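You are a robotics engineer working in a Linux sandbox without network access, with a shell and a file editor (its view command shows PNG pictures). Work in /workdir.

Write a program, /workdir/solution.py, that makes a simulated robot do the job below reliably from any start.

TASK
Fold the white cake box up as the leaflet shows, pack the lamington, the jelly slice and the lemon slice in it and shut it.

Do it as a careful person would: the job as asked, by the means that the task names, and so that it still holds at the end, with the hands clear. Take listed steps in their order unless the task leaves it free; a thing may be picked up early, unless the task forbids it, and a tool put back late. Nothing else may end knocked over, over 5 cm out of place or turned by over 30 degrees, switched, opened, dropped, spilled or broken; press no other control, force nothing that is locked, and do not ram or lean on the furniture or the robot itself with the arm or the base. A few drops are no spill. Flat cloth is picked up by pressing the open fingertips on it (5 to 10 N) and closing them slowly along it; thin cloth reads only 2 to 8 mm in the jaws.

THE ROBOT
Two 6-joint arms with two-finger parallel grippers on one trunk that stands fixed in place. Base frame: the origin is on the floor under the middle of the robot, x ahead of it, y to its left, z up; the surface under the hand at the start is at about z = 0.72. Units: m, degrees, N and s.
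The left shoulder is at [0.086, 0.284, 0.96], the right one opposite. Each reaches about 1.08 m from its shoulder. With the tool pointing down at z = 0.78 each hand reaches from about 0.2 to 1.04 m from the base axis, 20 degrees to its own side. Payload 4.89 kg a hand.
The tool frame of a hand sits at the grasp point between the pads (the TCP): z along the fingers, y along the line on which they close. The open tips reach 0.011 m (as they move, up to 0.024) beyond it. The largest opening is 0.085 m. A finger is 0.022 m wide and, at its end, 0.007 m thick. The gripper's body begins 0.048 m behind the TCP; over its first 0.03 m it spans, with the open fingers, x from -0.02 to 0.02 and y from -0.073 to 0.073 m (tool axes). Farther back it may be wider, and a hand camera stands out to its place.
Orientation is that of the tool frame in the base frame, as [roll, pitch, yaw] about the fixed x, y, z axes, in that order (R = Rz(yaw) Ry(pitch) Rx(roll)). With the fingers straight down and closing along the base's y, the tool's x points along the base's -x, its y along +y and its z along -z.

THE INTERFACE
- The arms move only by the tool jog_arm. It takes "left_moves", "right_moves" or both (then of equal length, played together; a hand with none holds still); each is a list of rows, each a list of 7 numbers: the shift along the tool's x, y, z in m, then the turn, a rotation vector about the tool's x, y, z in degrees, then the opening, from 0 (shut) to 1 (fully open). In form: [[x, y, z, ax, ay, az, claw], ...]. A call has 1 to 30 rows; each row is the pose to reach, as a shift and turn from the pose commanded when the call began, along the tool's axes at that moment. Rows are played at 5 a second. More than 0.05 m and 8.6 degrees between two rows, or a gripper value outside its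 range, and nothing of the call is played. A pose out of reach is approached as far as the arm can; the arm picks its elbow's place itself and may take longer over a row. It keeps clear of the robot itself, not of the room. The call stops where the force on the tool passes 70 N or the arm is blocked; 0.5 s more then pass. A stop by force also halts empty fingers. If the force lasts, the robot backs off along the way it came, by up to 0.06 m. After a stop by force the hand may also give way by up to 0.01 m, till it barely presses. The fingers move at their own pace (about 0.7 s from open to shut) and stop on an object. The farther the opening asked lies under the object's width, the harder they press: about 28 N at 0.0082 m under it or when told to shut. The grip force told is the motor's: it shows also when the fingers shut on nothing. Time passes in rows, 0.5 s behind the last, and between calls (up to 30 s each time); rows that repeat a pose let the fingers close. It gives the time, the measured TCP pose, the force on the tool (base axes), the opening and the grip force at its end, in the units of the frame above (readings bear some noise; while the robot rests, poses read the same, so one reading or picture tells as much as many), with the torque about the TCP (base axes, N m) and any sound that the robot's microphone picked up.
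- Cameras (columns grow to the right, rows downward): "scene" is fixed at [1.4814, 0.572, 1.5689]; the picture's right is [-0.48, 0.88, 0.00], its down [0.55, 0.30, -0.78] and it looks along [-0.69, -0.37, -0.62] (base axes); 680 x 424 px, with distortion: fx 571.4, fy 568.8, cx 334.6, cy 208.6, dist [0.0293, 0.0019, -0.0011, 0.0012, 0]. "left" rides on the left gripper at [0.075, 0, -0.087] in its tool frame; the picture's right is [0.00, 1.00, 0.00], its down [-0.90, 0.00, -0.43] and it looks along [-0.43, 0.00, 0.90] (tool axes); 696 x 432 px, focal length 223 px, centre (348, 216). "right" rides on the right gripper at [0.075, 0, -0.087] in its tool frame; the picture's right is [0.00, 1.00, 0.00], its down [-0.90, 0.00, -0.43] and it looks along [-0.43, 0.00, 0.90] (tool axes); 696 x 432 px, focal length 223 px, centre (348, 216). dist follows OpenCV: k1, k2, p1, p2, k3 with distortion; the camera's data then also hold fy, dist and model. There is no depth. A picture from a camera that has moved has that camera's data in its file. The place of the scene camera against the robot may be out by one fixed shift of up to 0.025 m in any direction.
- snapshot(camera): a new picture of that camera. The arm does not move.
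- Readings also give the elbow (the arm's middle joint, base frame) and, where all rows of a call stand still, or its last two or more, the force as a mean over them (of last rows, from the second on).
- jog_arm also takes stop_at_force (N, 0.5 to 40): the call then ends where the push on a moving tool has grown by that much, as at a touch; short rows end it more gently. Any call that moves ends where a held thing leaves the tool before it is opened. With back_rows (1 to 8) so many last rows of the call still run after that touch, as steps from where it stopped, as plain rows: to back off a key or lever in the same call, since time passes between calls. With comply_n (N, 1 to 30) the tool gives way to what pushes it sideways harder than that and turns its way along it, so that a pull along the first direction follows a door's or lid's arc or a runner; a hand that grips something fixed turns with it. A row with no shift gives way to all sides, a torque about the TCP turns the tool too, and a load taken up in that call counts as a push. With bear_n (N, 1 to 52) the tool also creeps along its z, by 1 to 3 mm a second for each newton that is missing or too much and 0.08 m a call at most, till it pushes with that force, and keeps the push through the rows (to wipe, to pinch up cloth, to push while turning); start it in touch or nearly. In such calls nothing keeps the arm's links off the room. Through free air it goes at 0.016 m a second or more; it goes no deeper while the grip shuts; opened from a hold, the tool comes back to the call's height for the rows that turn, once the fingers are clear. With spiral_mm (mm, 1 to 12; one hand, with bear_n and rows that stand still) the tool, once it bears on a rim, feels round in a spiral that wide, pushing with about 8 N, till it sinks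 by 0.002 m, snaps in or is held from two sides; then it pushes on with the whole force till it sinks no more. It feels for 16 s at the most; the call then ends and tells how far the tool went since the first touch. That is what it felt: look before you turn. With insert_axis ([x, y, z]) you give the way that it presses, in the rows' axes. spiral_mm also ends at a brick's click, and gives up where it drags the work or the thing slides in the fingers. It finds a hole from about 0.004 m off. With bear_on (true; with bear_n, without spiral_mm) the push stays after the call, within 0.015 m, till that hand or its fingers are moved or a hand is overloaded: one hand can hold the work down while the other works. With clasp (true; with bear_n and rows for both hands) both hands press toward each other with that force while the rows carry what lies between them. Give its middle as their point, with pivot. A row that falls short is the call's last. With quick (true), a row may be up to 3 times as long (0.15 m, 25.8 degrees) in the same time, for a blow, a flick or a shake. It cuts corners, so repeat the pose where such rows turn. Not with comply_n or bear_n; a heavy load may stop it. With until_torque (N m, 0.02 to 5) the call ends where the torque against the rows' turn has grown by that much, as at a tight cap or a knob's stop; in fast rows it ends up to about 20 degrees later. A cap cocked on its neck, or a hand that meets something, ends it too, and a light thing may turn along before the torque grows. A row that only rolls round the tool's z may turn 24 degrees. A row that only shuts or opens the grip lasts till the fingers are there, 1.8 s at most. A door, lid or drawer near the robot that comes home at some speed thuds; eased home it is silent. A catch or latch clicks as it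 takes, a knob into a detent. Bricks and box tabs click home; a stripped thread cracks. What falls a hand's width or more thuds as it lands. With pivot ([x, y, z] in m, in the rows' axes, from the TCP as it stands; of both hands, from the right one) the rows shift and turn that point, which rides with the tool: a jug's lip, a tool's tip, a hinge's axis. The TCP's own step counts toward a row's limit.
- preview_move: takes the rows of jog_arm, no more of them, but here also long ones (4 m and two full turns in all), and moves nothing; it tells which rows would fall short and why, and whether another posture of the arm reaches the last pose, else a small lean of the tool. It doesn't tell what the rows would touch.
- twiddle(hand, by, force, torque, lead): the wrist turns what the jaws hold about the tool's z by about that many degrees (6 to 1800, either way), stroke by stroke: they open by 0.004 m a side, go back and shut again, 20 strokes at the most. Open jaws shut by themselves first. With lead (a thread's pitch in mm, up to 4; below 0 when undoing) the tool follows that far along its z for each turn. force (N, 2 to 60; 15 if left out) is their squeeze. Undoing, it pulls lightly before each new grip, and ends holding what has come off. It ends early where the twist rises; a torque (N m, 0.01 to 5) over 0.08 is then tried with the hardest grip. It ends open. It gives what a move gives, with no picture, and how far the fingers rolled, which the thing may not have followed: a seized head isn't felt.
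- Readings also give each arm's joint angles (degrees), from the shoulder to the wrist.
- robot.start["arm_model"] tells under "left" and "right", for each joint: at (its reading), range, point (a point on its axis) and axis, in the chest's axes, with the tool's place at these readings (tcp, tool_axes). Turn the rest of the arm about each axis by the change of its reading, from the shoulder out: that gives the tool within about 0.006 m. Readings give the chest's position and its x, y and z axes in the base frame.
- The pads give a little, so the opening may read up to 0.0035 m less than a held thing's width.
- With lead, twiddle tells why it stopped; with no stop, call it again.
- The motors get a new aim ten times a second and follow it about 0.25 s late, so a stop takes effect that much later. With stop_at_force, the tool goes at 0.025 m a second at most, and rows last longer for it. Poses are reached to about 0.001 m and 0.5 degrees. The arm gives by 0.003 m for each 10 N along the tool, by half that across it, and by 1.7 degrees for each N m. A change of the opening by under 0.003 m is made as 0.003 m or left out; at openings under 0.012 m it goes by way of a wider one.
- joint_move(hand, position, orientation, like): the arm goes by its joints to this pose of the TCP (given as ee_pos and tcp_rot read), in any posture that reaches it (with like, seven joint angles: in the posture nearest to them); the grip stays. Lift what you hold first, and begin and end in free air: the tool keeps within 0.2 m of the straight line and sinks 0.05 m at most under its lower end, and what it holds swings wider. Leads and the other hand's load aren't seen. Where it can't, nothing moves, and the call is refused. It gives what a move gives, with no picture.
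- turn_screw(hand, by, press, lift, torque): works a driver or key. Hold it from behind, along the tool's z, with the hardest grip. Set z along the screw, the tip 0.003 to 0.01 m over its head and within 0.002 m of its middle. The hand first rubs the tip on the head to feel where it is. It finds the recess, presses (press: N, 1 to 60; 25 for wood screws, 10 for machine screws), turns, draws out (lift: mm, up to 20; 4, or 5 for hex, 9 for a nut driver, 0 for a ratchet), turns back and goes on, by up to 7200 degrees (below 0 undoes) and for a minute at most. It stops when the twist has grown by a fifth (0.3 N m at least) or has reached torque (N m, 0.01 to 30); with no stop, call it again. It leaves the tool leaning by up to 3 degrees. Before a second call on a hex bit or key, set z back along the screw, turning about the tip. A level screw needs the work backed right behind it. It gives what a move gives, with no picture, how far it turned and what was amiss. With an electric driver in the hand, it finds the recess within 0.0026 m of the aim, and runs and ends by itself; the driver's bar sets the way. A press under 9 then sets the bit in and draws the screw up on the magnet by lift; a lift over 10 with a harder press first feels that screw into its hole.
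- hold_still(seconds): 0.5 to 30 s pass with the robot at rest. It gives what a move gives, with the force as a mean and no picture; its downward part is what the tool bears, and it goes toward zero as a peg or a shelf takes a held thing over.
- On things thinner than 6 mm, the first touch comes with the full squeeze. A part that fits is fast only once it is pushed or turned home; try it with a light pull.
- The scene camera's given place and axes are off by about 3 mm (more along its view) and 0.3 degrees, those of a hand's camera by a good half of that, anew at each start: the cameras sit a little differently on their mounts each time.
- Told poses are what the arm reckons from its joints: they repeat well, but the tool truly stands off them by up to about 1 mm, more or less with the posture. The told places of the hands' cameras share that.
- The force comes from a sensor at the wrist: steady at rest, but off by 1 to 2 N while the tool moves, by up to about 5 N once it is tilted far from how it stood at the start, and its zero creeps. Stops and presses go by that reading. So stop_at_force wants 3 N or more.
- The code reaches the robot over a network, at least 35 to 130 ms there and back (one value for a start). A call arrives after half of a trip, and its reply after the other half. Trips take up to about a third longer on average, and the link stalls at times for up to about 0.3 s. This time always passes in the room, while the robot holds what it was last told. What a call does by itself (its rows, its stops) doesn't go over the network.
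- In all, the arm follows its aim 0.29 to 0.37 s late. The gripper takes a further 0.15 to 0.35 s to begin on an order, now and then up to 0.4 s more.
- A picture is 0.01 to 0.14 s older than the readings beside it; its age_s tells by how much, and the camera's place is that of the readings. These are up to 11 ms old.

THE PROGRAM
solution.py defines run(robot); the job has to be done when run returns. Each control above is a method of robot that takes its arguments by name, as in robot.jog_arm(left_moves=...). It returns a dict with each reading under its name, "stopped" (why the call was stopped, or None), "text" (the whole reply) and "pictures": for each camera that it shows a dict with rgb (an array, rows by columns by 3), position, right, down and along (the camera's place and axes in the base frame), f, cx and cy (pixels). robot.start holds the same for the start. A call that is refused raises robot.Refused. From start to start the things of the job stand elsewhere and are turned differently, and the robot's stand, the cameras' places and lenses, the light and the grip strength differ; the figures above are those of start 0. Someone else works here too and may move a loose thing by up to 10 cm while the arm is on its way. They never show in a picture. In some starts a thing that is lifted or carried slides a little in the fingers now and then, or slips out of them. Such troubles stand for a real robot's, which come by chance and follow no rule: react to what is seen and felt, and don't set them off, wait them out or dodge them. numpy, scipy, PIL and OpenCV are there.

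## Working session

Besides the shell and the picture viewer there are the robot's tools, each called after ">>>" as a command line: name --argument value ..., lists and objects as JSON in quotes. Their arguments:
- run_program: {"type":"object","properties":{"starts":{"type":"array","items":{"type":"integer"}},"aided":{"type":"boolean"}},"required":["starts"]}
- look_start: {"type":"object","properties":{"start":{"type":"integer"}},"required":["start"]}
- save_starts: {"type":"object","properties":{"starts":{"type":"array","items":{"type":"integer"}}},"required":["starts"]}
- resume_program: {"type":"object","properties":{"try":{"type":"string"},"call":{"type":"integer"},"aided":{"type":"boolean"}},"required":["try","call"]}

Start 0 reads:
time_s: 0.0
left_ee_pos: [0.6025, 0.3875, 0.9721]
left_tcp_rot: [180.0, 0.0, -180.0]
left_force: [0.0, 0.0, 0.0]
left_moment: [0.0, 0.0, 0.0]
left_width: 0.0851
left_gripper_force: 0.1
left_joint angles: [-10.9, 9.6, 0.0, 105.3, 114.9, 90.0, -10.9]
left_elbow: [0.131, 0.4259, 1.3789]
right_ee_pos: [0.5418, -0.1453, 0.9941]
right_tcp_rot: [180.0, 0.1, -180.0]
right_force: [0.0, 0.0, 0.0]
right_moment: [0.0, 0.0, 0.0]
right_width: 0.0851
right_gripper_force: 0.1
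right_joint angles: [15.7, 9.9, 0.0, 101.5, 111.4, 90.0, 15.7]
right_elbow: [0.1279, -0.394, 1.3791]
chest position: [0.0, -0.0001, 0.9601]
chest axes: [[1.0, -0.0002, 0.0], [0.0002, 1.0, 0.0], [0.0, 0.0, 1.0]]
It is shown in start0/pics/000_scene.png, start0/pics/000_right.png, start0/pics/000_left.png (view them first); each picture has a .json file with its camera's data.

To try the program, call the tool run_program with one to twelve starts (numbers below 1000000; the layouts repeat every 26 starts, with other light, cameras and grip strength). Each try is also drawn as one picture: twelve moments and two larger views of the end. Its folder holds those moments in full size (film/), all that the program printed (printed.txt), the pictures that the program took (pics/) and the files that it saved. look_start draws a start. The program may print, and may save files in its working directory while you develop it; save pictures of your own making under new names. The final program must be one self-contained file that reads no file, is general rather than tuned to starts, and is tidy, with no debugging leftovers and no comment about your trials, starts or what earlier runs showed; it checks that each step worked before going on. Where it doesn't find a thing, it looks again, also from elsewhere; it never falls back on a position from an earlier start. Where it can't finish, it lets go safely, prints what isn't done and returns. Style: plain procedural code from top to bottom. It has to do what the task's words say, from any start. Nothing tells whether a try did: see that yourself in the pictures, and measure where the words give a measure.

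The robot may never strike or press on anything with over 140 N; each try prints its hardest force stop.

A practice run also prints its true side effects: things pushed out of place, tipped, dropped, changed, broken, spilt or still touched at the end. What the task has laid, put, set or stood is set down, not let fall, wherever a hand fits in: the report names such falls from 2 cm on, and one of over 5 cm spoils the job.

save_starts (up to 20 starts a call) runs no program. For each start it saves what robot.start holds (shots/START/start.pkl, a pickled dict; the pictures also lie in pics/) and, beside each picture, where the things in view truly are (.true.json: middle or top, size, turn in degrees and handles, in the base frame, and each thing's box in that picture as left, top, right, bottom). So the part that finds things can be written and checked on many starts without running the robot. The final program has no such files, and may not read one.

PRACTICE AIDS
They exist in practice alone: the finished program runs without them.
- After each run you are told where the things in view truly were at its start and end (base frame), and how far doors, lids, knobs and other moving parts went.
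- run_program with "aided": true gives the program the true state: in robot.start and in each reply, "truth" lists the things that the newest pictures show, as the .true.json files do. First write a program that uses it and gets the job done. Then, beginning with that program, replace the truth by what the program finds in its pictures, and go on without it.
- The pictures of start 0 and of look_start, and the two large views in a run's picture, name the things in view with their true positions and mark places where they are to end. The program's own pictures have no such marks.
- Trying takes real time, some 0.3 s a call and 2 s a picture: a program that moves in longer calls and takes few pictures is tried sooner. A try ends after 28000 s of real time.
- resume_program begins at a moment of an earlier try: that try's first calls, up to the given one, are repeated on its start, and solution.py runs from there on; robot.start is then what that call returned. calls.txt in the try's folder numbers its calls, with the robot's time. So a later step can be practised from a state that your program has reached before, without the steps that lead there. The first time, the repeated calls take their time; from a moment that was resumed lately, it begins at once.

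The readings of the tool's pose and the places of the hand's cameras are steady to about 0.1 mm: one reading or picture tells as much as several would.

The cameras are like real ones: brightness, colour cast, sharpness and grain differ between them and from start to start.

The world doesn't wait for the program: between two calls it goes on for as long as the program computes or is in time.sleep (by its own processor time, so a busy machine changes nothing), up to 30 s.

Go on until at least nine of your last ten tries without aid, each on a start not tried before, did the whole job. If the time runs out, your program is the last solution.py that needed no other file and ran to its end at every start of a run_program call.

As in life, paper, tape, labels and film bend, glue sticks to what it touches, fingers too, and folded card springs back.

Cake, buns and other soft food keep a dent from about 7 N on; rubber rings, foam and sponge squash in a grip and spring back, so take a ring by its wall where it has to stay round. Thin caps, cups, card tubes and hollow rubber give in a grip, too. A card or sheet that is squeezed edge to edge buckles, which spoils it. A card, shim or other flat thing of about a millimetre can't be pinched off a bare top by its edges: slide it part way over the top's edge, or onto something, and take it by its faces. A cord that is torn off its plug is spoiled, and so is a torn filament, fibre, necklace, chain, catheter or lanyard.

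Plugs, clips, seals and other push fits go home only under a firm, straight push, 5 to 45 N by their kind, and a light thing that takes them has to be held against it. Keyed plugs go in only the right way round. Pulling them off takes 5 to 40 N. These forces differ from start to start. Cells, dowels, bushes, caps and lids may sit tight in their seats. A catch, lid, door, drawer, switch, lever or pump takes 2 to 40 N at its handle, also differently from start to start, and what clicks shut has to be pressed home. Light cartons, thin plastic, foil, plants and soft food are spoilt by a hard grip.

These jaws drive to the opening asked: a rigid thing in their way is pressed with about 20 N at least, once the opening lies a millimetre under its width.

```bash
cd /workdir; ls -laR . | head -50; cat start0/pics/*.json; nproc; free -g; python3 -c "import cv2, scipy, numpy; print(cv2.__version__, scipy.__version__, numpy.__version__)"
```

```text
.:
total 16
drwxr-xr-x  4 agent agent 4096 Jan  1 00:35 .
drwxr-xr-x 22 root  root  4096 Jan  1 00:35 ..
drwxr-xr-x  2 agent agent 4096 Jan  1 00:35 pics
drwxr-xr-x  3 agent agent 4096 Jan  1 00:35 start0

./pics:
total 8
drwxr-xr-x 2 agent agent 4096 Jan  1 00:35 .
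drwxr-xr-x 4 agent agent 4096 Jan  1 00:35 ..

./start0:
total 12
drwxr-xr-x 3 agent agent 4096 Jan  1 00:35 .
drwxr-xr-x 4 agent agent 4096 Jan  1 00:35 ..
drwxr-xr-x 2 agent agent 4096 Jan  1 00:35 pics

./start0/pics:
total 1268
drwxr-xr-x 2 agent agent   4096 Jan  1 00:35 .
drwxr-xr-x 3 agent agent   4096 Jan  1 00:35 ..
-rw-r--r-- 1 agent agent    196 Jan  1  1970 000_left.json
-rw-r--r-- 1 agent agent 391427 Jan  1  1970 000_left.png
-rw-r--r-- 1 agent agent    196 Jan  1  1970 000_right.json
-rw-r--r-- 1 agent agent 447874 Jan  1  1970 000_right.png
-rw-r--r-- 1 agent agent    274 Jan  1  1970 000_scene.json
-rw-r--r-- 1 agent agent 433443 Jan  1  1970 000_scene.png
{"position": [0.5274, 0.3869, 1.0589], "right": [0.0007, 1.0, 0.0002], "down": [0.9024, -0.0008, 0.4309], "along": [0.4309, -0.0001, -0.9024], "f": 222.7, "cx": 348.0, "cy": 216.0, "age_s": 0.099}{"position": [0.4659, -0.1447, 1.0809], "right": [0.0004, 1.0, 0.0004], "down": [0.9023, -0.0005, 0.4312], "along": [0.4312, 0.0003, -0.9023], "f": 222.7, "cx": 348.0, "cy": 216.0, "age_s": 0.091}{"position": [1.4814, 0.572, 1.5689], "right": [-0.4762, 0.8793, 0.0], "down": [0.5488, 0.2972, -0.7813], "along": [-0.6871, -0.372, -0.6241], "f": 571.4, "cx": 334.6, "cy": 208.6, "fy": 568.8, "dist": [0.0293, 0.0019, -0.0011, 0.0012, 0], "model": "radial", "age_s": 0.078}2
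               total        used        free      shared  buff/cache   available
Mem:               3           0           3           0           0           3
Swap:              0           0           0
4.12.0 1.16.1 2.3.5
```

View /workdir/start0/pics/000_scene.png

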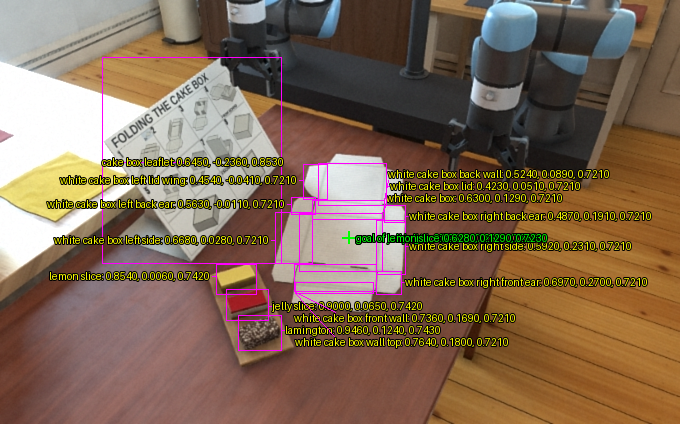

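View /workdir/start0/pics/000_right.png

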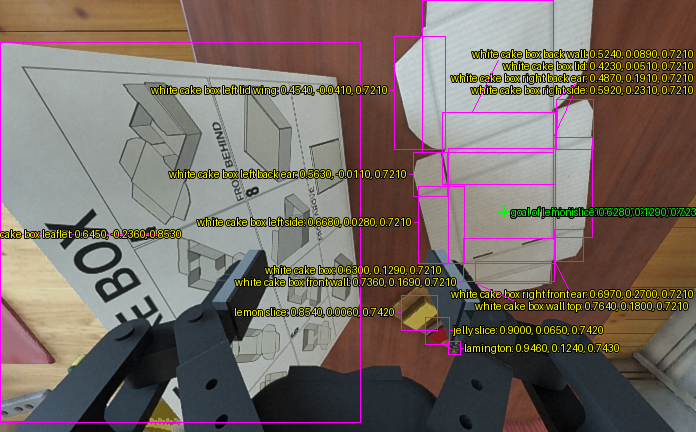

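View /workdir/start0/pics/000_left.png

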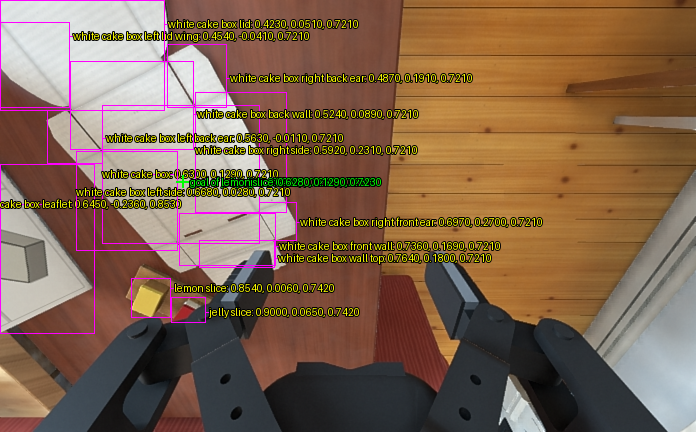

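>>> save_starts --starts '[0,1,2,3,4,5,6,7,8,9,10,11,12]'

```text
shots/0: start.pkl, pics/000_scene.true.json, pics/000_right.true.json, pics/000_left.true.json
shots/1: start.pkl, pics/000_scene.true.json, pics/000_right.true.json, pics/000_left.true.json
shots/2: start.pkl, pics/000_scene.true.json, pics/000_right.true.json, pics/000_left.true.json
shots/3: start.pkl, pics/000_scene.true.json, pics/000_right.true.json, pics/000_left.true.json
shots/4: start.pkl, pics/000_scene.true.json, pics/000_right.true.json, pics/000_left.true.json
shots/5: start.pkl, pics/000_scene.true.json, pics/000_right.true.json, pics/000_left.true.json
shots/6: start.pkl, pics/000_scene.true.json, pics/000_right.true.json, pics/000_left.true.json
shots/7: start.pkl, pics/000_scene.true.json, pics/000_right.true.json, pics/000_left.true.json
shots/8: start.pkl, pics/000_scene.true.json, pics/000_right.true.json, pics/000_left.true.json
shots/9: start.pkl, pics/000_scene.true.json, pics/000_right.true.json, pics/000_left.true.json
shots/10: start.pkl, pics/000_scene.true.json, pics/000_right.true.json, pics/000_left.true.json
shots/11: start.pkl, pics/000_scene.true.json, pics/000_right.true.json, pics/000_left.true.json
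shots/12: start.pkl, pics/000_scene.true.json, pics/000_right.true.json, pics/000_left.true.json
```

```bash
cd /workdir; ls shots/0 shots/0/pics; cat shots/0/pics/000_scene.true.json; python3 -c "
import pickle
d=pickle.load(open('shots/0/start.pkl','rb'))
for k,v in d.items():
    if k=='pictures': print(k,{a:list(b) for a,b in v.items()})
    else: print(k,v)
"
```

```text
shots/0:
pics
start.pkl

shots/0/pics:
000_left.json
000_left.png
000_left.true.json
000_right.json
000_right.png
000_right.true.json
000_scene.json
000_scene.png
000_scene.true.json
{"time_s": 0.0, "things": [{"name": "white cake box", "centre": [0.63, 0.129, 0.721], "size": [0.163, 0.173, 0.003], "yaw": 111.0, "tilt": 0, "foot_top_z": [0.72, 0.723], "box": [299, 213, 382, 271]}, {"name": "lamington", "centre": [0.946, 0.124, 0.743], "size": [0.07, 0.038, 0.026], "yaw": 146.0, "tilt": 0, "foot_top_z": [0.73, 0.756], "box": [238, 315, 281, 350]}, {"name": "white cake box inside", "top": [0.628, 0.129, 0.723], "size": [0.136, 0.136], "yaw": 111.0}, {"name": "jelly slice", "centre": [0.9, 0.065, 0.742], "size": [0.07, 0.038, 0.025], "yaw": 139.0, "tilt": 0, "foot_top_z": [0.73, 0.755], "box": [226, 289, 268, 320]}, {"name": "lemon slice", "centre": [0.854, 0.006, 0.742], "size": [0.07, 0.038, 0.023], "yaw": 144.0, "tilt": 0, "foot_top_z": [0.73, 0.753], "box": [216, 264, 256, 294]}, {"name": "cake box leaflet", "centre": [0.645, -0.236, 0.853], "size": [0.42, 0.193, 0.265], "yaw": -174.0, "tilt": 0, "foot_top_z": [0.72, 0.985], "box": [102, 57, 281, 263]}, {"name": "white cake box right front ear", "centre": [0.697, 0.27, 0.721], "handles": [[0.72, 0.274, 0.721]], "moves": "turns", "axis": [0.35, -0.94, 0.0], "pivot": [0.67, 0.26, 0.721], "now": -0.0, "shut_open": [90.0, 0.0], "box": [376, 271, 401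, 294]}, {"name": "white cake box right side", "centre": [0.592, 0.231, 0.721], "moves": "turns", "axis": [0.94, 0.35, 0.0], "pivot": [0.601, 0.206, 0.721], "now": -0.0, "shut_open": [90.0, 0.0], "box": [376, 220, 405, 274]}, {"name": "white cake box left back ear", "centre": [0.563, -0.011, 0.721], "handles": [[0.538, -0.01, 0.721]], "moves": "turns", "axis": [-0.35, 0.94, 0.0], "pivot": [0.591, -0.002, 0.721], "now": 0.0, "shut_open": [90.0, 0.0], "box": [291, 197, 315, 214]}, {"name": "white cake box left lid wing", "centre": [0.454, -0.041, 0.721], "handles": [[0.448, -0.061, 0.721]], "moves": "turns", "axis": [-0.94, -0.35, 0.0], "pivot": [0.45, -0.021, 0.721], "now": 0.0, "shut_open": [90.0, 0.0], "box": [303, 164, 327, 199]}, {"name": "white cake box right back ear", "centre": [0.487, 0.191, 0.721], "handles": [[0.467, 0.179, 0.721]], "moves": "turns", "axis": [-0.35, 0.94, 0.0], "pivot": [0.514, 0.202, 0.721], "now": 0.0, "shut_open": [90.0, 0.0], "box": [384, 205, 405, 222]}, {"name": "white cake box left side", "centre": [0.668, 0.028, 0.721], "moves": "turns", "axis": [-0.94, -0.35, 0.0], "pivot": [0.659, 0.053, 0.721], "now": -0.0, "shut_open": [90.0, 0.0], "box": [275, 212, 312, 263]}, {"name": "white cake box lid", "centre": [0.423, 0.051, 0.721], "moves": "turns", "axis": [-0.35, 0.94, 0.0], "pivot": [0.499, 0.08, 0.721], "now": 0.0, "shut_open": [90.0, 0.0], "box": [318, 163, 386, 205]}, {"name": "white cake box front wall", "centre": [0.736, 0.169, 0.721], "moves": "turns", "axis": [0.35, -0.94, 0.0], "pivot": [0.711, 0.16, 0.721], "now": -0.0, "shut_open": [90.0, 0.0], "box": [294, 264, 376, 291]}, {"name": "white cake box back wall", "centre": [0.524, 0.089, 0.721], "moves": "turns", "axis": [-0.35, 0.94, 0.0], "pivot": [0.549, 0.099, 0.721], "now": -0.0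, "shut_open": [90.0, 0.0], "box": [312, 200, 384, 219]}, {"name": "white cake box wall top", "centre": [0.764, 0.18, 0.721], "moves": "turns", "axis": [0.35, -0.94, 0.0], "pivot": [0.761, 0.179, 0.721], "now": -0.0, "shut_open": [90.0, 0.0], "box": [295, 282, 373, 293]}]}stopped None
text time_s: 0.0
left_ee_pos: [0.6025, 0.3875, 0.9721]
left_tcp_rot: [180.0, 0.0, -180.0]
left_force: [0.0, 0.0, 0.0]
left_moment: [0.0, 0.0, 0.0]
left_width: 0.0851
left_gripper_force: 0.1
left_joint angles: [-10.9, 9.6, 0.0, 105.3, 114.9, 90.0, -10.9]
left_elbow: [0.131, 0.4259, 1.3789]
right_ee_pos: [0.5418, -0.1453, 0.9941]
right_tcp_rot: [180.0, 0.1, -180.0]
right_force: [0.0, 0.0, 0.0]
right_moment: [0.0, 0.0, 0.0]
right_width: 0.0851
right_gripper_force: 0.1
right_joint angles: [15.7, 9.9, 0.0, 101.5, 111.4, 90.0, 15.7]
right_elbow: [0.1279, -0.394, 1.3791]
chest position: [0.0, -0.0001, 0.9601]
chest axes: [[1.0, -0.0002, 0.0], [0.0002, 1.0, 0.0], [0.0, 0.0, 1.0]]
time_s 0.0
left_ee_pos [0.6025, 0.3875, 0.9721]
left_tcp_rot [180.0, 0.0, -180.0]
left_force [0.0, 0.0, 0.0]
left_moment [0.0, 0.0, 0.0]
left_width 0.0851
left_gripper_force 0.1
left_joint angles [-10.9, 9.6, 0.0, 105.3, 114.9, 90.0, -10.9]
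left_elbow [0.131, 0.4259, 1.3789]
right_ee_pos [0.5418, -0.1453, 0.9941]
right_tcp_rot [180.0, 0.1, -180.0]
right_force [0.0, 0.0, 0.0]
right_moment [0.0, 0.0, 0.0]
right_width 0.0851
right_gripper_force 0.1
right_joint angles [15.7, 9.9, 0.0, 101.5, 111.4, 90.0, 15.7]
right_elbow [0.1279, -0.394, 1.3791]
chest position [0.0, -0.0001, 0.9601]
chest axes [[1.0, -0.0002, 0.0], [0.0002, 1.0, 0.0], [0.0, 0.0, 1.0]]
pictures {'scene': ['position', 'right', 'down', 'along', 'f', 'cx', 'cy', 'fy', 'dist', 'model', 'age_s', 'rgb'], 'right': ['position', 'right', 'down', 'along', 'f', 'cx', 'cy', 'age_s', 'rgb'], 'left': ['position', 'right', 'down', 'along', 'f', 'cx', 'cy', 'age_s', 'rgb']}
arm_model {'left': {'at': [-10.88, 9.58, 0.0, 105.31, 114.91, 90.0, -10.9], 'range': [[-170.0, 170.0], [-95.0, 112.0], [0.0, 0.0], [2.0, 164.0], [-66.0, 273.0], [-170.0, 170.0], [-175.0, 175.0]], 'point': [[0.06, 0.42, 0.0], [0.0861, 0.2845, 0.0], [0.0861, 0.2845, 0.0], [0.1308, 0.4265, 0.4191], [0.48, 0.4936, 0.2541], [0.504, 0.3689, 0.2541], [0.6022, 0.3878, 0.1541]], 'axis': [[0.0, 0.0, -1.0], [-0.1888, 0.982, 0.0], [0.0, 0.0, 0.0], [-0.1888, 0.982, 0.0], [0.1888, -0.982, 0.0], [0.982, 0.1888, 0.0004], [-0.0004, 0.0, 1.0]], 'slides': [False, False, False, False, False, False, False], 'tcp': [0.6023, 0.3878, 0.0121], 'tool_axes': [[-1.0, 0.0003, -0.0004], [0.0003, 1.0, 0.0], [0.0004, 0.0, -1.0]]}, 'right': {'at': [15.73, 9.86, 0.0, 101.51, 111.43, 90.0, 15.73], 'range': [[-170.0, 170.0], [-95.0, 112.0], [0.0, 0.0], [2.0, 164.0], [-66.0, 273.0], [-170.0, 170.0], [-175.0, 175.0]], 'point': [[0.06, -0.42, 0.0], [0.0226, -0.2872, 0.0], [0.0226, -0.2872, 0.0], [0.1282, -0.3935, 0.4187], [0.4795, -0.2946, 0.2759], [0.4451, -0.1723, 0.2759], [0.5415, -0.1452, 0.176]], 'axis': [[0.0, 0.0, 1.0], [-0.2711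, 0.9625, 0.0], [0.0, 0.0, 0.0], [-0.2711, 0.9625, 0.0], [0.2711, -0.9625, 0.0], [-0.9625, -0.2711, -0.001], [0.001, 0.0002, -1.0]], 'slides': [False, False, False, False, False, False, False], 'tcp': [0.5416, -0.1452, 0.034], 'tool_axes': [[-1.0, 0.0001, -0.001], [0.0001, 1.0, 0.0002], [0.001, 0.0002, -1.0]]}}
```

View /workdir/shots/0/pics/000_scene.png

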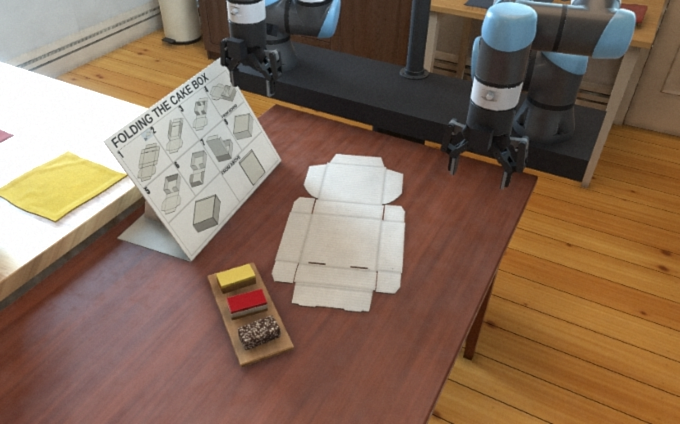

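```bash
cd /workdir; mkdir -p tmp; python3 -c "
from PIL import Image
W=Image.new('RGB',(680*3,424*4))
for i in range(12):
    W.paste(Image.open(f'shots/{i+1}/pics/000_scene.png'),((i%3)*680,(i//3)*424))
W.save('tmp/m.png')
"
python3 -c "
import json
for i in range(13):
    d=json.load(open(f'shots/{i}/pics/000_scene.true.json'))
    print(i)
    for t in d['things']:
        if 'size' in t: print('   ',t['name'],t.get('centre',t.get('top')),t['size'],t['yaw'])
    print('   ',[t['name'][15:] for t in d['things'] if 'moves' in t])
"
```

```text
0
    white cake box [0.63, 0.129, 0.721] [0.163, 0.173, 0.003] 111.0
    lamington [0.946, 0.124, 0.743] [0.07, 0.038, 0.026] 146.0
    white cake box inside [0.628, 0.129, 0.723] [0.136, 0.136] 111.0
    jelly slice [0.9, 0.065, 0.742] [0.07, 0.038, 0.025] 139.0
    lemon slice [0.854, 0.006, 0.742] [0.07, 0.038, 0.023] 144.0
    cake box leaflet [0.645, -0.236, 0.853] [0.42, 0.193, 0.265] -174.0
    ['right front ear', 'right side', 'left back ear', 'left lid wing', 'right back ear', 'left side', 'lid', 'front wall', 'back wall', 'wall top']
1
    white cake box [0.637, 0.049, 0.721] [0.163, 0.173, 0.003] 58.0
    lamington [1.039, 0.031, 0.743] [0.07, 0.038, 0.026] 155.0
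    white cake box inside [0.635, 0.05, 0.723] [0.136, 0.136] 58.0
    jelly slice [1.002, -0.035, 0.742] [0.07, 0.038, 0.025] 148.0
    lemon slice [0.966, -0.1, 0.742] [0.07, 0.038, 0.023] 153.0
    cake box leaflet [0.653, -0.267, 0.853] [0.42, 0.193, 0.265] -173.0
    ['right lid wing', 'right back ear', 'lid', 'back wall', 'right side', 'lid flap', 'left lid wing', 'left back ear', 'right front ear']
2
    white cake box [0.62, 0.078, 0.721] [0.163, 0.173, 0.003] 103.0
    lamington [0.948, 0.261, 0.743] [0.07, 0.038, 0.026] 172.0
    white cake box inside [0.619, 0.078, 0.723] [0.136, 0.136] 103.0
    jelly slice [0.933, 0.187, 0.742] [0.07, 0.038, 0.025] 165.0
    lemon slice [0.917, 0.114, 0.742] [0.07, 0.038, 0.023] 170.0
    cake box leaflet [0.623, -0.217, 0.853] [0.42, 0.193, 0.265] -170.0
    ['left back ear', 'left side', 'back wall', 'left lid wing', 'left front ear', 'lid', 'front wall', 'right side', 'wall top', 'right front ear']
3
    white cake box [0.667, 0.008, 0.721] [0.163, 0.173, 0.003] 47.0
    lamington [1.04, -0.093, 0.743] [0.07, 0.038, 0.026] 11.0
    white cake box inside [0.666, 0.009, 0.723] [0.136, 0.136] 47.0
    jelly slice [1.031, -0.019, 0.742] [0.07, 0.038, 0.025] 4.0
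    lemon slice [1.023, 0.056, 0.742] [0.07, 0.038, 0.023] 9.0
    cake box leaflet [0.616, -0.332, 0.853] [0.42, 0.193, 0.265] 179.0
    ['right lid wing', 'lid', 'right back ear', 'lid flap', 'back wall', 'left lid wing', 'left side', 'right side', 'left front ear', 'left back ear']
4
    white cake box [0.721, 0.145, 0.721] [0.163, 0.173, 0.003] 16.0
    lamington [0.987, 0.142, 0.743] [0.07, 0.038, 0.026] 28.0
    white cake box inside [0.721, 0.146, 0.723] [0.136, 0.136] 16.0
    jelly slice [0.957, 0.211, 0.742] [0.07, 0.038, 0.025] 21.0
    lemon slice [0.927, 0.279, 0.742] [0.07, 0.038, 0.023] 26.0
    cake box leaflet [0.659, -0.255, 0.853] [0.42, 0.193, 0.265] -180.0
    ['left lid wing', 'lid flap', 'lid', 'left back ear', 'left front ear', 'back wall', 'inner wall', 'wall top', 'right lid wing', 'front wall']
5
    white cake box [0.617, 0.148, 0.721] [0.163, 0.173, 0.003] 105.0
    lamington [0.927, 0.099, 0.743] [0.07, 0.038, 0.026] 177.0
    white cake box inside [0.616, 0.148, 0.723] [0.136, 0.136] 105.0
    jelly slice [0.917, 0.025, 0.742] [0.07, 0.038, 0.025] 170.0
    lemon slice [0.908, -0.05, 0.742] [0.07, 0.038, 0.023] 175.0
    cake box leaflet [0.696, -0.281, 0.853] [0.42, 0.193, 0.265] -179.0
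    ['left back ear', 'right front ear', 'left side', 'left lid wing', 'right side', 'left front ear', 'back wall', 'wall top', 'front wall', 'inner wall']
6
    white cake box [0.679, -0.128, 0.721] [0.163, 0.173, 0.003] 93.0
    lamington [0.859, 0.168, 0.743] [0.07, 0.038, 0.026] -162.0
    white cake box inside [0.677, -0.128, 0.723] [0.136, 0.136] 93.0
    jelly slice [0.878, 0.095, 0.742] [0.07, 0.038, 0.025] -169.0
    lemon slice [0.896, 0.023, 0.742] [0.07, 0.038, 0.023] -164.0
    cake box leaflet [0.724, -0.395, 0.853] [0.42, 0.193, 0.265] 179.0
    ['left back ear', 'back wall', 'left lid wing', 'left side', 'lid', 'right back ear', 'right lid wing', 'lid flap', 'right side', 'left front ear']
7
    white cake box [0.747, 0.223, 0.721] [0.163, 0.173, 0.003] 63.0
    lamington [0.968, 0.081, 0.743] [0.07, 0.038, 0.026] -37.0
    white cake box inside [0.746, 0.224, 0.723] [0.136, 0.136] 63.0
    jelly slice [1.017, 0.138, 0.742] [0.07, 0.038, 0.025] -44.0
    lemon slice [1.066, 0.195, 0.742] [0.07, 0.038, 0.023] -39.0
    cake box leaflet [0.726, -0.176, 0.853] [0.42, 0.193, 0.265] -176.0
    ['lid', 'right lid wing', 'back wall', 'lid flap', 'right back ear', 'left lid wing', 'left back ear', 'right side', 'left side', 'front wall']
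8
    white cake box [0.685, 0.086, 0.721] [0.163, 0.173, 0.003] 5.0
    lamington [0.995, 0.187, 0.743] [0.07, 0.038, 0.026] 51.0
    white cake box inside [0.685, 0.088, 0.723] [0.136, 0.136] 5.0
    jelly slice [0.94, 0.238, 0.742] [0.07, 0.038, 0.025] 44.0
    lemon slice [0.885, 0.29, 0.742] [0.07, 0.038, 0.023] 49.0
    cake box leaflet [0.658, -0.242, 0.853] [0.42, 0.193, 0.265] -177.0
    ['left lid wing', 'lid', 'lid flap', 'left front ear', 'right lid wing', 'back wall', 'inner wall', 'left back ear', 'wall top', 'front wall']
9
    white cake box [0.807, -0.166, 0.721] [0.163, 0.173, 0.003] 155.0
    lamington [0.904, 0.185, 0.743] [0.07, 0.038, 0.026] 114.0
    white cake box inside [0.807, -0.168, 0.723] [0.136, 0.136] 155.0
    jelly slice [0.833, 0.16, 0.742] [0.07, 0.038, 0.025] 107.0
    lemon slice [0.762, 0.135, 0.742] [0.07, 0.038, 0.023] 112.0
    small serving board [0.833, 0.16, 0.725] [0.1, 0.24, 0.01] 110.0
    ['right back ear', 'right lid wing', 'back wall', 'lid', 'right side', 'lid flap', 'left lid wing', 'left back ear', 'right front ear', 'left side']
10
    white cake box [0.744, -0.01, 0.721] [0.163, 0.173, 0.003] 17.0
    lamington [0.975, 0.007, 0.743] [0.07, 0.038, 0.026] -180.0
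    white cake box inside [0.744, -0.009, 0.723] [0.136, 0.136] 17.0
    jelly slice [0.97, -0.067, 0.742] [0.07, 0.038, 0.025] 173.0
    lemon slice [0.965, -0.142, 0.742] [0.07, 0.038, 0.023] 178.0
    cake box leaflet [0.65, -0.347, 0.853] [0.42, 0.193, 0.265] 180.0
    ['lid', 'back wall', 'right lid wing', 'left lid wing', 'lid flap', 'right back ear', 'left back ear', 'left front ear', 'right side', 'left side']
11
    white cake box [0.766, -0.252, 0.721] [0.163, 0.173, 0.003] -166.0
    lamington [0.838, 0.185, 0.743] [0.07, 0.038, 0.026] 57.0
    white cake box inside [0.766, -0.254, 0.723] [0.136, 0.136] -166.0
    jelly slice [0.778, 0.23, 0.742] [0.07, 0.038, 0.025] 50.0
    lemon slice [0.719, 0.276, 0.742] [0.07, 0.038, 0.023] 55.0
    small serving board [0.778, 0.23, 0.725] [0.1, 0.24, 0.01] 53.0
    ['right side', 'right back ear', 'back wall', 'right front ear', 'front wall', 'right lid wing', 'left side', 'wall top', 'lid', 'left back ear']
12
    white cake box [0.63, 0.122, 0.721] [0.163, 0.173, 0.003] 98.0
    lamington [0.985, 0.206, 0.743] [0.07, 0.038, 0.026] 166.0
    white cake box inside [0.628, 0.122, 0.723] [0.136, 0.136] 98.0
    jelly slice [0.962, 0.135, 0.742] [0.07, 0.038, 0.025] 159.0
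    lemon slice [0.939, 0.064, 0.742] [0.07, 0.038, 0.023] 164.0
    cake box leaflet [0.579, -0.179, 0.853] [0.42, 0.193, 0.265] -174.0
    ['right side', 'right back ear', 'right front ear', 'left back ear', 'left side', 'back wall', 'right lid wing', 'front wall', 'left lid wing', 'wall top']
```

View /workdir/tmp/m.png

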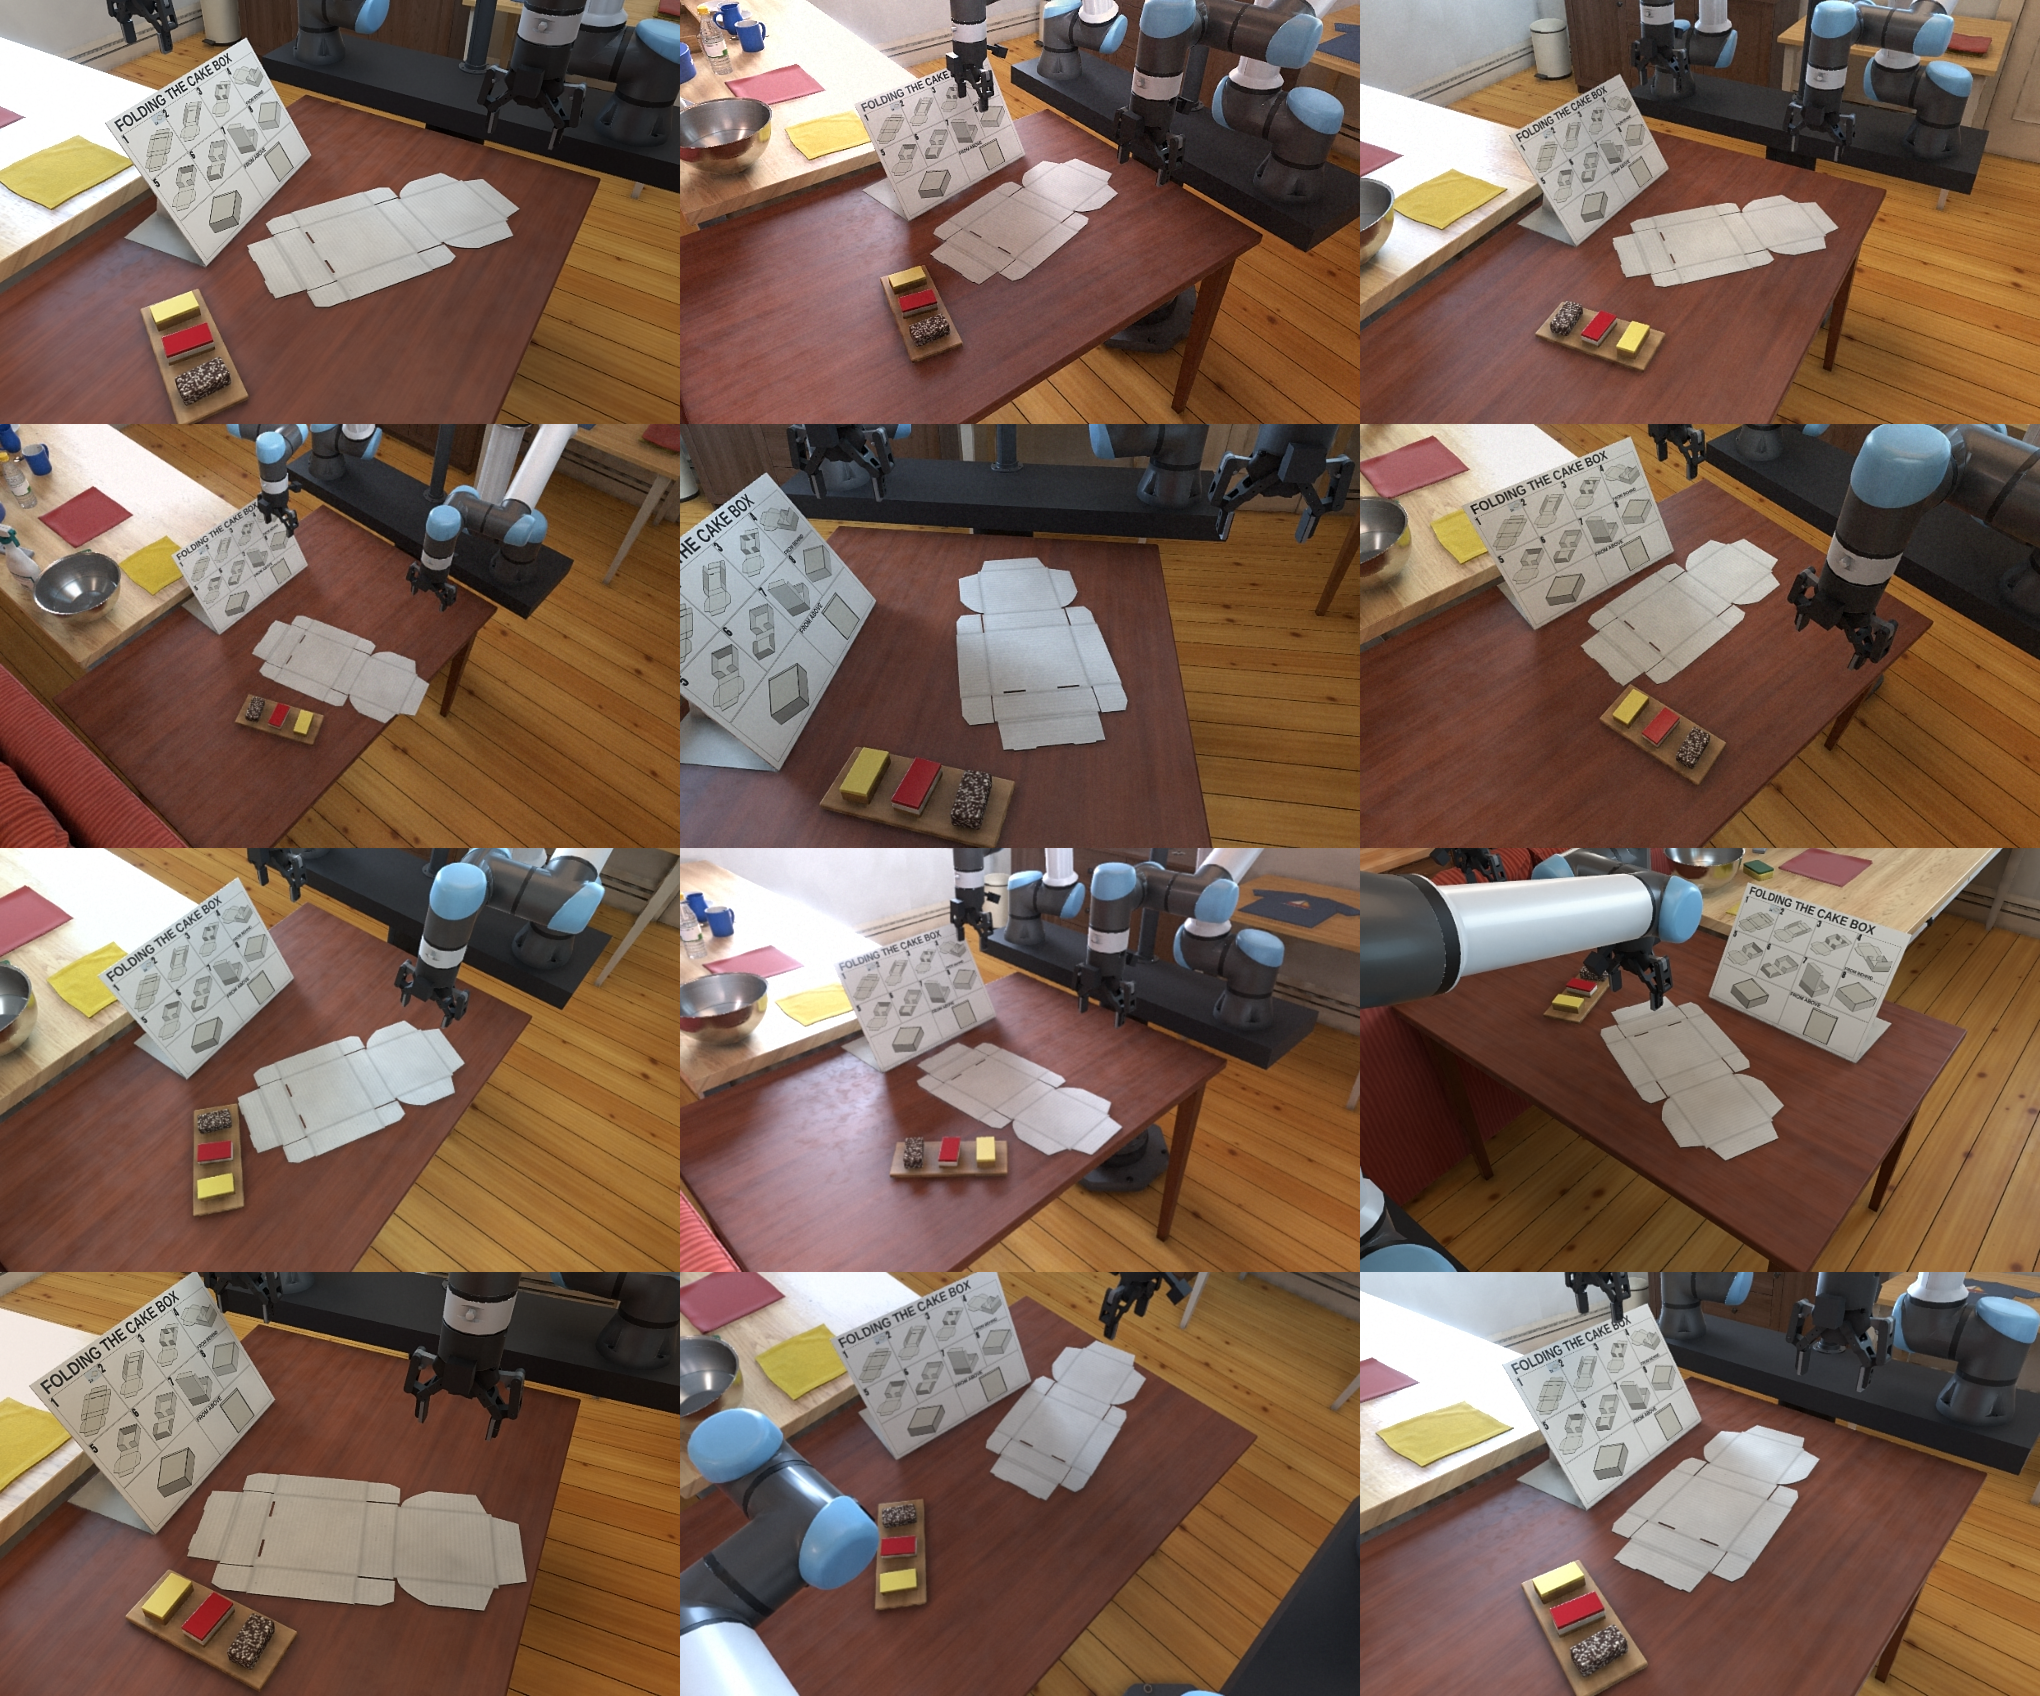

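>>> save_starts --starts '[13,14,15,16,17,18,19,20,21,22,23,24,25]'

```text
shots/13: start.pkl, pics/000_scene.true.json, pics/000_right.true.json, pics/000_left.true.json
shots/14: start.pkl, pics/000_scene.true.json, pics/000_right.true.json, pics/000_left.true.json
shots/15: start.pkl, pics/000_scene.true.json, pics/000_right.true.json, pics/000_left.true.json
shots/16: start.pkl, pics/000_scene.true.json, pics/000_right.true.json, pics/000_left.true.json
start 17: the simulator could not run this start; take another
shots/18: start.pkl, pics/000_scene.true.json, pics/000_right.true.json, pics/000_left.true.json
shots/19: start.pkl, pics/000_scene.true.json, pics/000_right.true.json, pics/000_left.true.json
shots/20: start.pkl, pics/000_scene.true.json, pics/000_right.true.json, pics/000_left.true.json
shots/21: start.pkl, pics/000_scene.true.json, pics/000_right.true.json, pics/000_left.true.json
shots/22: start.pkl, pics/000_scene.true.json, pics/000_right.true.json, pics/000_left.true.json
shots/23: start.pkl, pics/000_scene.true.json, pics/000_right.true.json, pics/000_left.true.json
shots/24: start.pkl, pics/000_scene.true.json, pics/000_right.true.json, pics/000_left.true.json
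shots/25: start.pkl, pics/000_scene.true.json, pics/000_right.true.json, pics/000_left.true.json
```

```bash
cd /workdir; python3 -c "
from PIL import Image
W=Image.new('RGB',(680*3,424*5))
for i in range(13):
    W.paste(Image.open(f'shots/{i+13}/pics/000_scene.png'),((i%3)*680,(i//3)*424))
W.save('tmp/m.png')
"
python3 -c "
import json,pickle,numpy as np
for i in range(26):
    T={}
    for c in ['scene','left','right']:
        for t in json.load(open(f'shots/{i}/pics/000_{c}.true.json'))['things']: T[t['name']]=t
    d=pickle.load(open(f'shots/{i}/start.pkl','rb'))
    b=T['white cake box']
    f=lambda n:(T[n]['centre'][:2],T[n]['yaw']) if n in T else None
    print(i,b['centre'],b['yaw'],'front dir',(b['yaw']-90+180)%360-180,'leaf',f('cake box leaflet'),'jelly',f('jelly slice'),'L',d['left_ee_pos'],'R',d['right_ee_pos'],np.round(d['pictures']['scene']['position'],2), [n for n in T if 'white' not in n and n not in ('lamington','jelly slice','lemon slice','cake box leaflet')])
"
```

```text
0 [0.63, 0.129, 0.721] 111.0 front dir 21.0 leaf ([0.645, -0.236], -174.0) jelly ([0.9, 0.065], 139.0) L [0.6025, 0.3875, 0.9721] R [0.5418, -0.1453, 0.9941] [1.48 0.57 1.57] []
1 [0.637, 0.049, 0.721] 58.0 front dir -32.0 leaf ([0.653, -0.267], -173.0) jelly ([1.002, -0.035], 148.0) L [0.5576, 0.2878, 0.994] R [0.6961, -0.3643, 1.0506] [1.34 0.45 1.41] ['dusting cloth']
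2 [0.62, 0.078, 0.721] 103.0 front dir 13.0 leaf ([0.623, -0.217], -170.0) jelly ([0.933, 0.187], 165.0) L [0.556, 0.3845, 1.0235] R [0.6031, -0.1019, 0.9782] [1.27 0.95 1.58] []
3 [0.667, 0.008, 0.721] 47.0 front dir -43.0 leaf ([0.616, -0.332], 179.0) jelly ([1.031, -0.019], 4.0) L [0.5778, 0.2386, 0.9918] R [0.5338, -0.1712, 1.0446] [1.64 0.54 1.58] []
4 [0.721, 0.145, 0.721] 16.0 front dir -74.0 leaf ([0.659, -0.255], -180.0) jelly ([0.957, 0.211], 21.0) L [0.5221, 0.3803, 1.017] R [0.602, -0.1158, 1.0363] [1.46 0.87 2.2 ] []
5 [0.617, 0.148, 0.721] 105.0 front dir 15.0 leaf ([0.696, -0.281], -179.0) jelly ([0.917, 0.025], 170.0) L [0.6779, 0.4377, 1.0194] R [0.594, -0.1408, 1.0072] [1.33 0.2  1.33] []
6 [0.679, -0.128, 0.721] 93.0 front dir 3.0 leaf ([0.724, -0.395], 179.0) jelly ([0.878, 0.095], -169.0) L [0.6978, 0.273, 1.0376] R [0.5593, -0.2199, 1.0343] [1.11 0.42 1.54] []
7 [0.747, 0.223, 0.721] 63.0 front dir -27.0 leaf ([0.726, -0.176], -176.0) jelly ([1.017, 0.138], -44.0) L [0.5733, 0.3426, 0.9517] R [0.5569, -0.0605, 1.0533] [1.14 0.55 1.62] []
8 [0.685, 0.086, 0.721] 5.0 front dir -85.0 leaf ([0.658, -0.242], -177.0) jelly ([0.94, 0.238], 44.0) L [0.614, 0.3541, 0.9927] R [0.5432, -0.1362, 0.9942] [1.46 0.96 1.56] []
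9 [0.807, -0.166, 0.721] 155.0 front dir 65.0 leaf None jelly ([0.833, 0.16], 107.0) L [0.7015, 0.2787, 1.0252] R [0.6095, -0.2534, 1.0205] [ 0.03 -0.84  1.59] ['small serving board']
10 [0.744, -0.01, 0.721] 17.0 front dir -73.0 leaf ([0.65, -0.347], 180.0) jelly ([0.97, -0.067], 173.0) L [0.6901, 0.1853, 0.9868] R [0.4972, -0.2595, 0.9591] [1.31 0.28 1.47] []
11 [0.766, -0.252, 0.721] -166.0 front dir 104.0 leaf None jelly ([0.778, 0.23], 50.0) L [0.7093, 0.3342, 0.9818] R [0.6867, -0.31, 1.0593] [0.33 0.35 1.61] ['small serving board']
12 [0.63, 0.122, 0.721] 98.0 front dir 8.0 leaf ([0.579, -0.179], -174.0) jelly ([0.962, 0.135], 159.0) L [0.5779, 0.2998, 1.0317] R [0.6005, -0.1627, 1.0396] [1.26 0.59 1.34] []
13 [0.807, -0.226, 0.721] 134.0 front dir 44.0 leaf None jelly ([0.913, 0.157], 19.0) L [0.5284, 0.1846, 0.9589] R [0.602, -0.3215, 1.0621] [ 0.34 -1.14  1.56] []
14 [0.68, 0.043, 0.721] 77.0 front dir -13.0 leaf ([0.623, -0.246], 180.0) jelly ([0.985, 0.095], 159.0) L [0.5553, 0.2695, 0.9999] R [0.6372, -0.1606, 1.0092] [1.52 0.68 1.6 ] []
15 [0.834, -0.195, 0.721] 155.0 front dir 65.0 leaf None jelly ([0.798, 0.115], -59.0) L [0.5415, 0.1432, 1.0607] R [0.7058, -0.3058, 1.0197] [0.64 0.4  1.53] []
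16 [0.671, 0.044, 0.721] 60.0 front dir -30.0 leaf ([0.631, -0.282], 177.0) jelly ([0.93, 0.184], -91.0) L [0.6362, 0.3216, 1.0309] R [0.6038, -0.1025, 0.9728] [1.3  0.56 1.38] []Traceback (most recent call last):
  File "<string>", line 5, in <module>
    W.paste(Image.open(f'shots/{i+13}/pics/000_scene.png'),((i%3)*680,(i//3)*424))
            ~~~~~~~~~~^^^^^^^^^^^^^^^^^^^^^^^^^^^^^^^^^^^^
    fp = builtins.open(filename, "rb")
FileNotFoundError: [Errno 2] No such file or directory: 'shots/17/pics/000_scene.png'
Traceback (most recent call last):
  File "<string>", line 6, in <module>
    for t in json.load(open(f'shots/{i}/pics/000_{c}.true.json'))['things']: T[t['name']]=t
                       ~~~~^^^^^^^^^^^^^^^^^^^^^^^^^^^^^^^^^^^^^
FileNotFoundError: [Errno 2] No such file or directory: 'shots/17/pics/000_scene.true.json'
```

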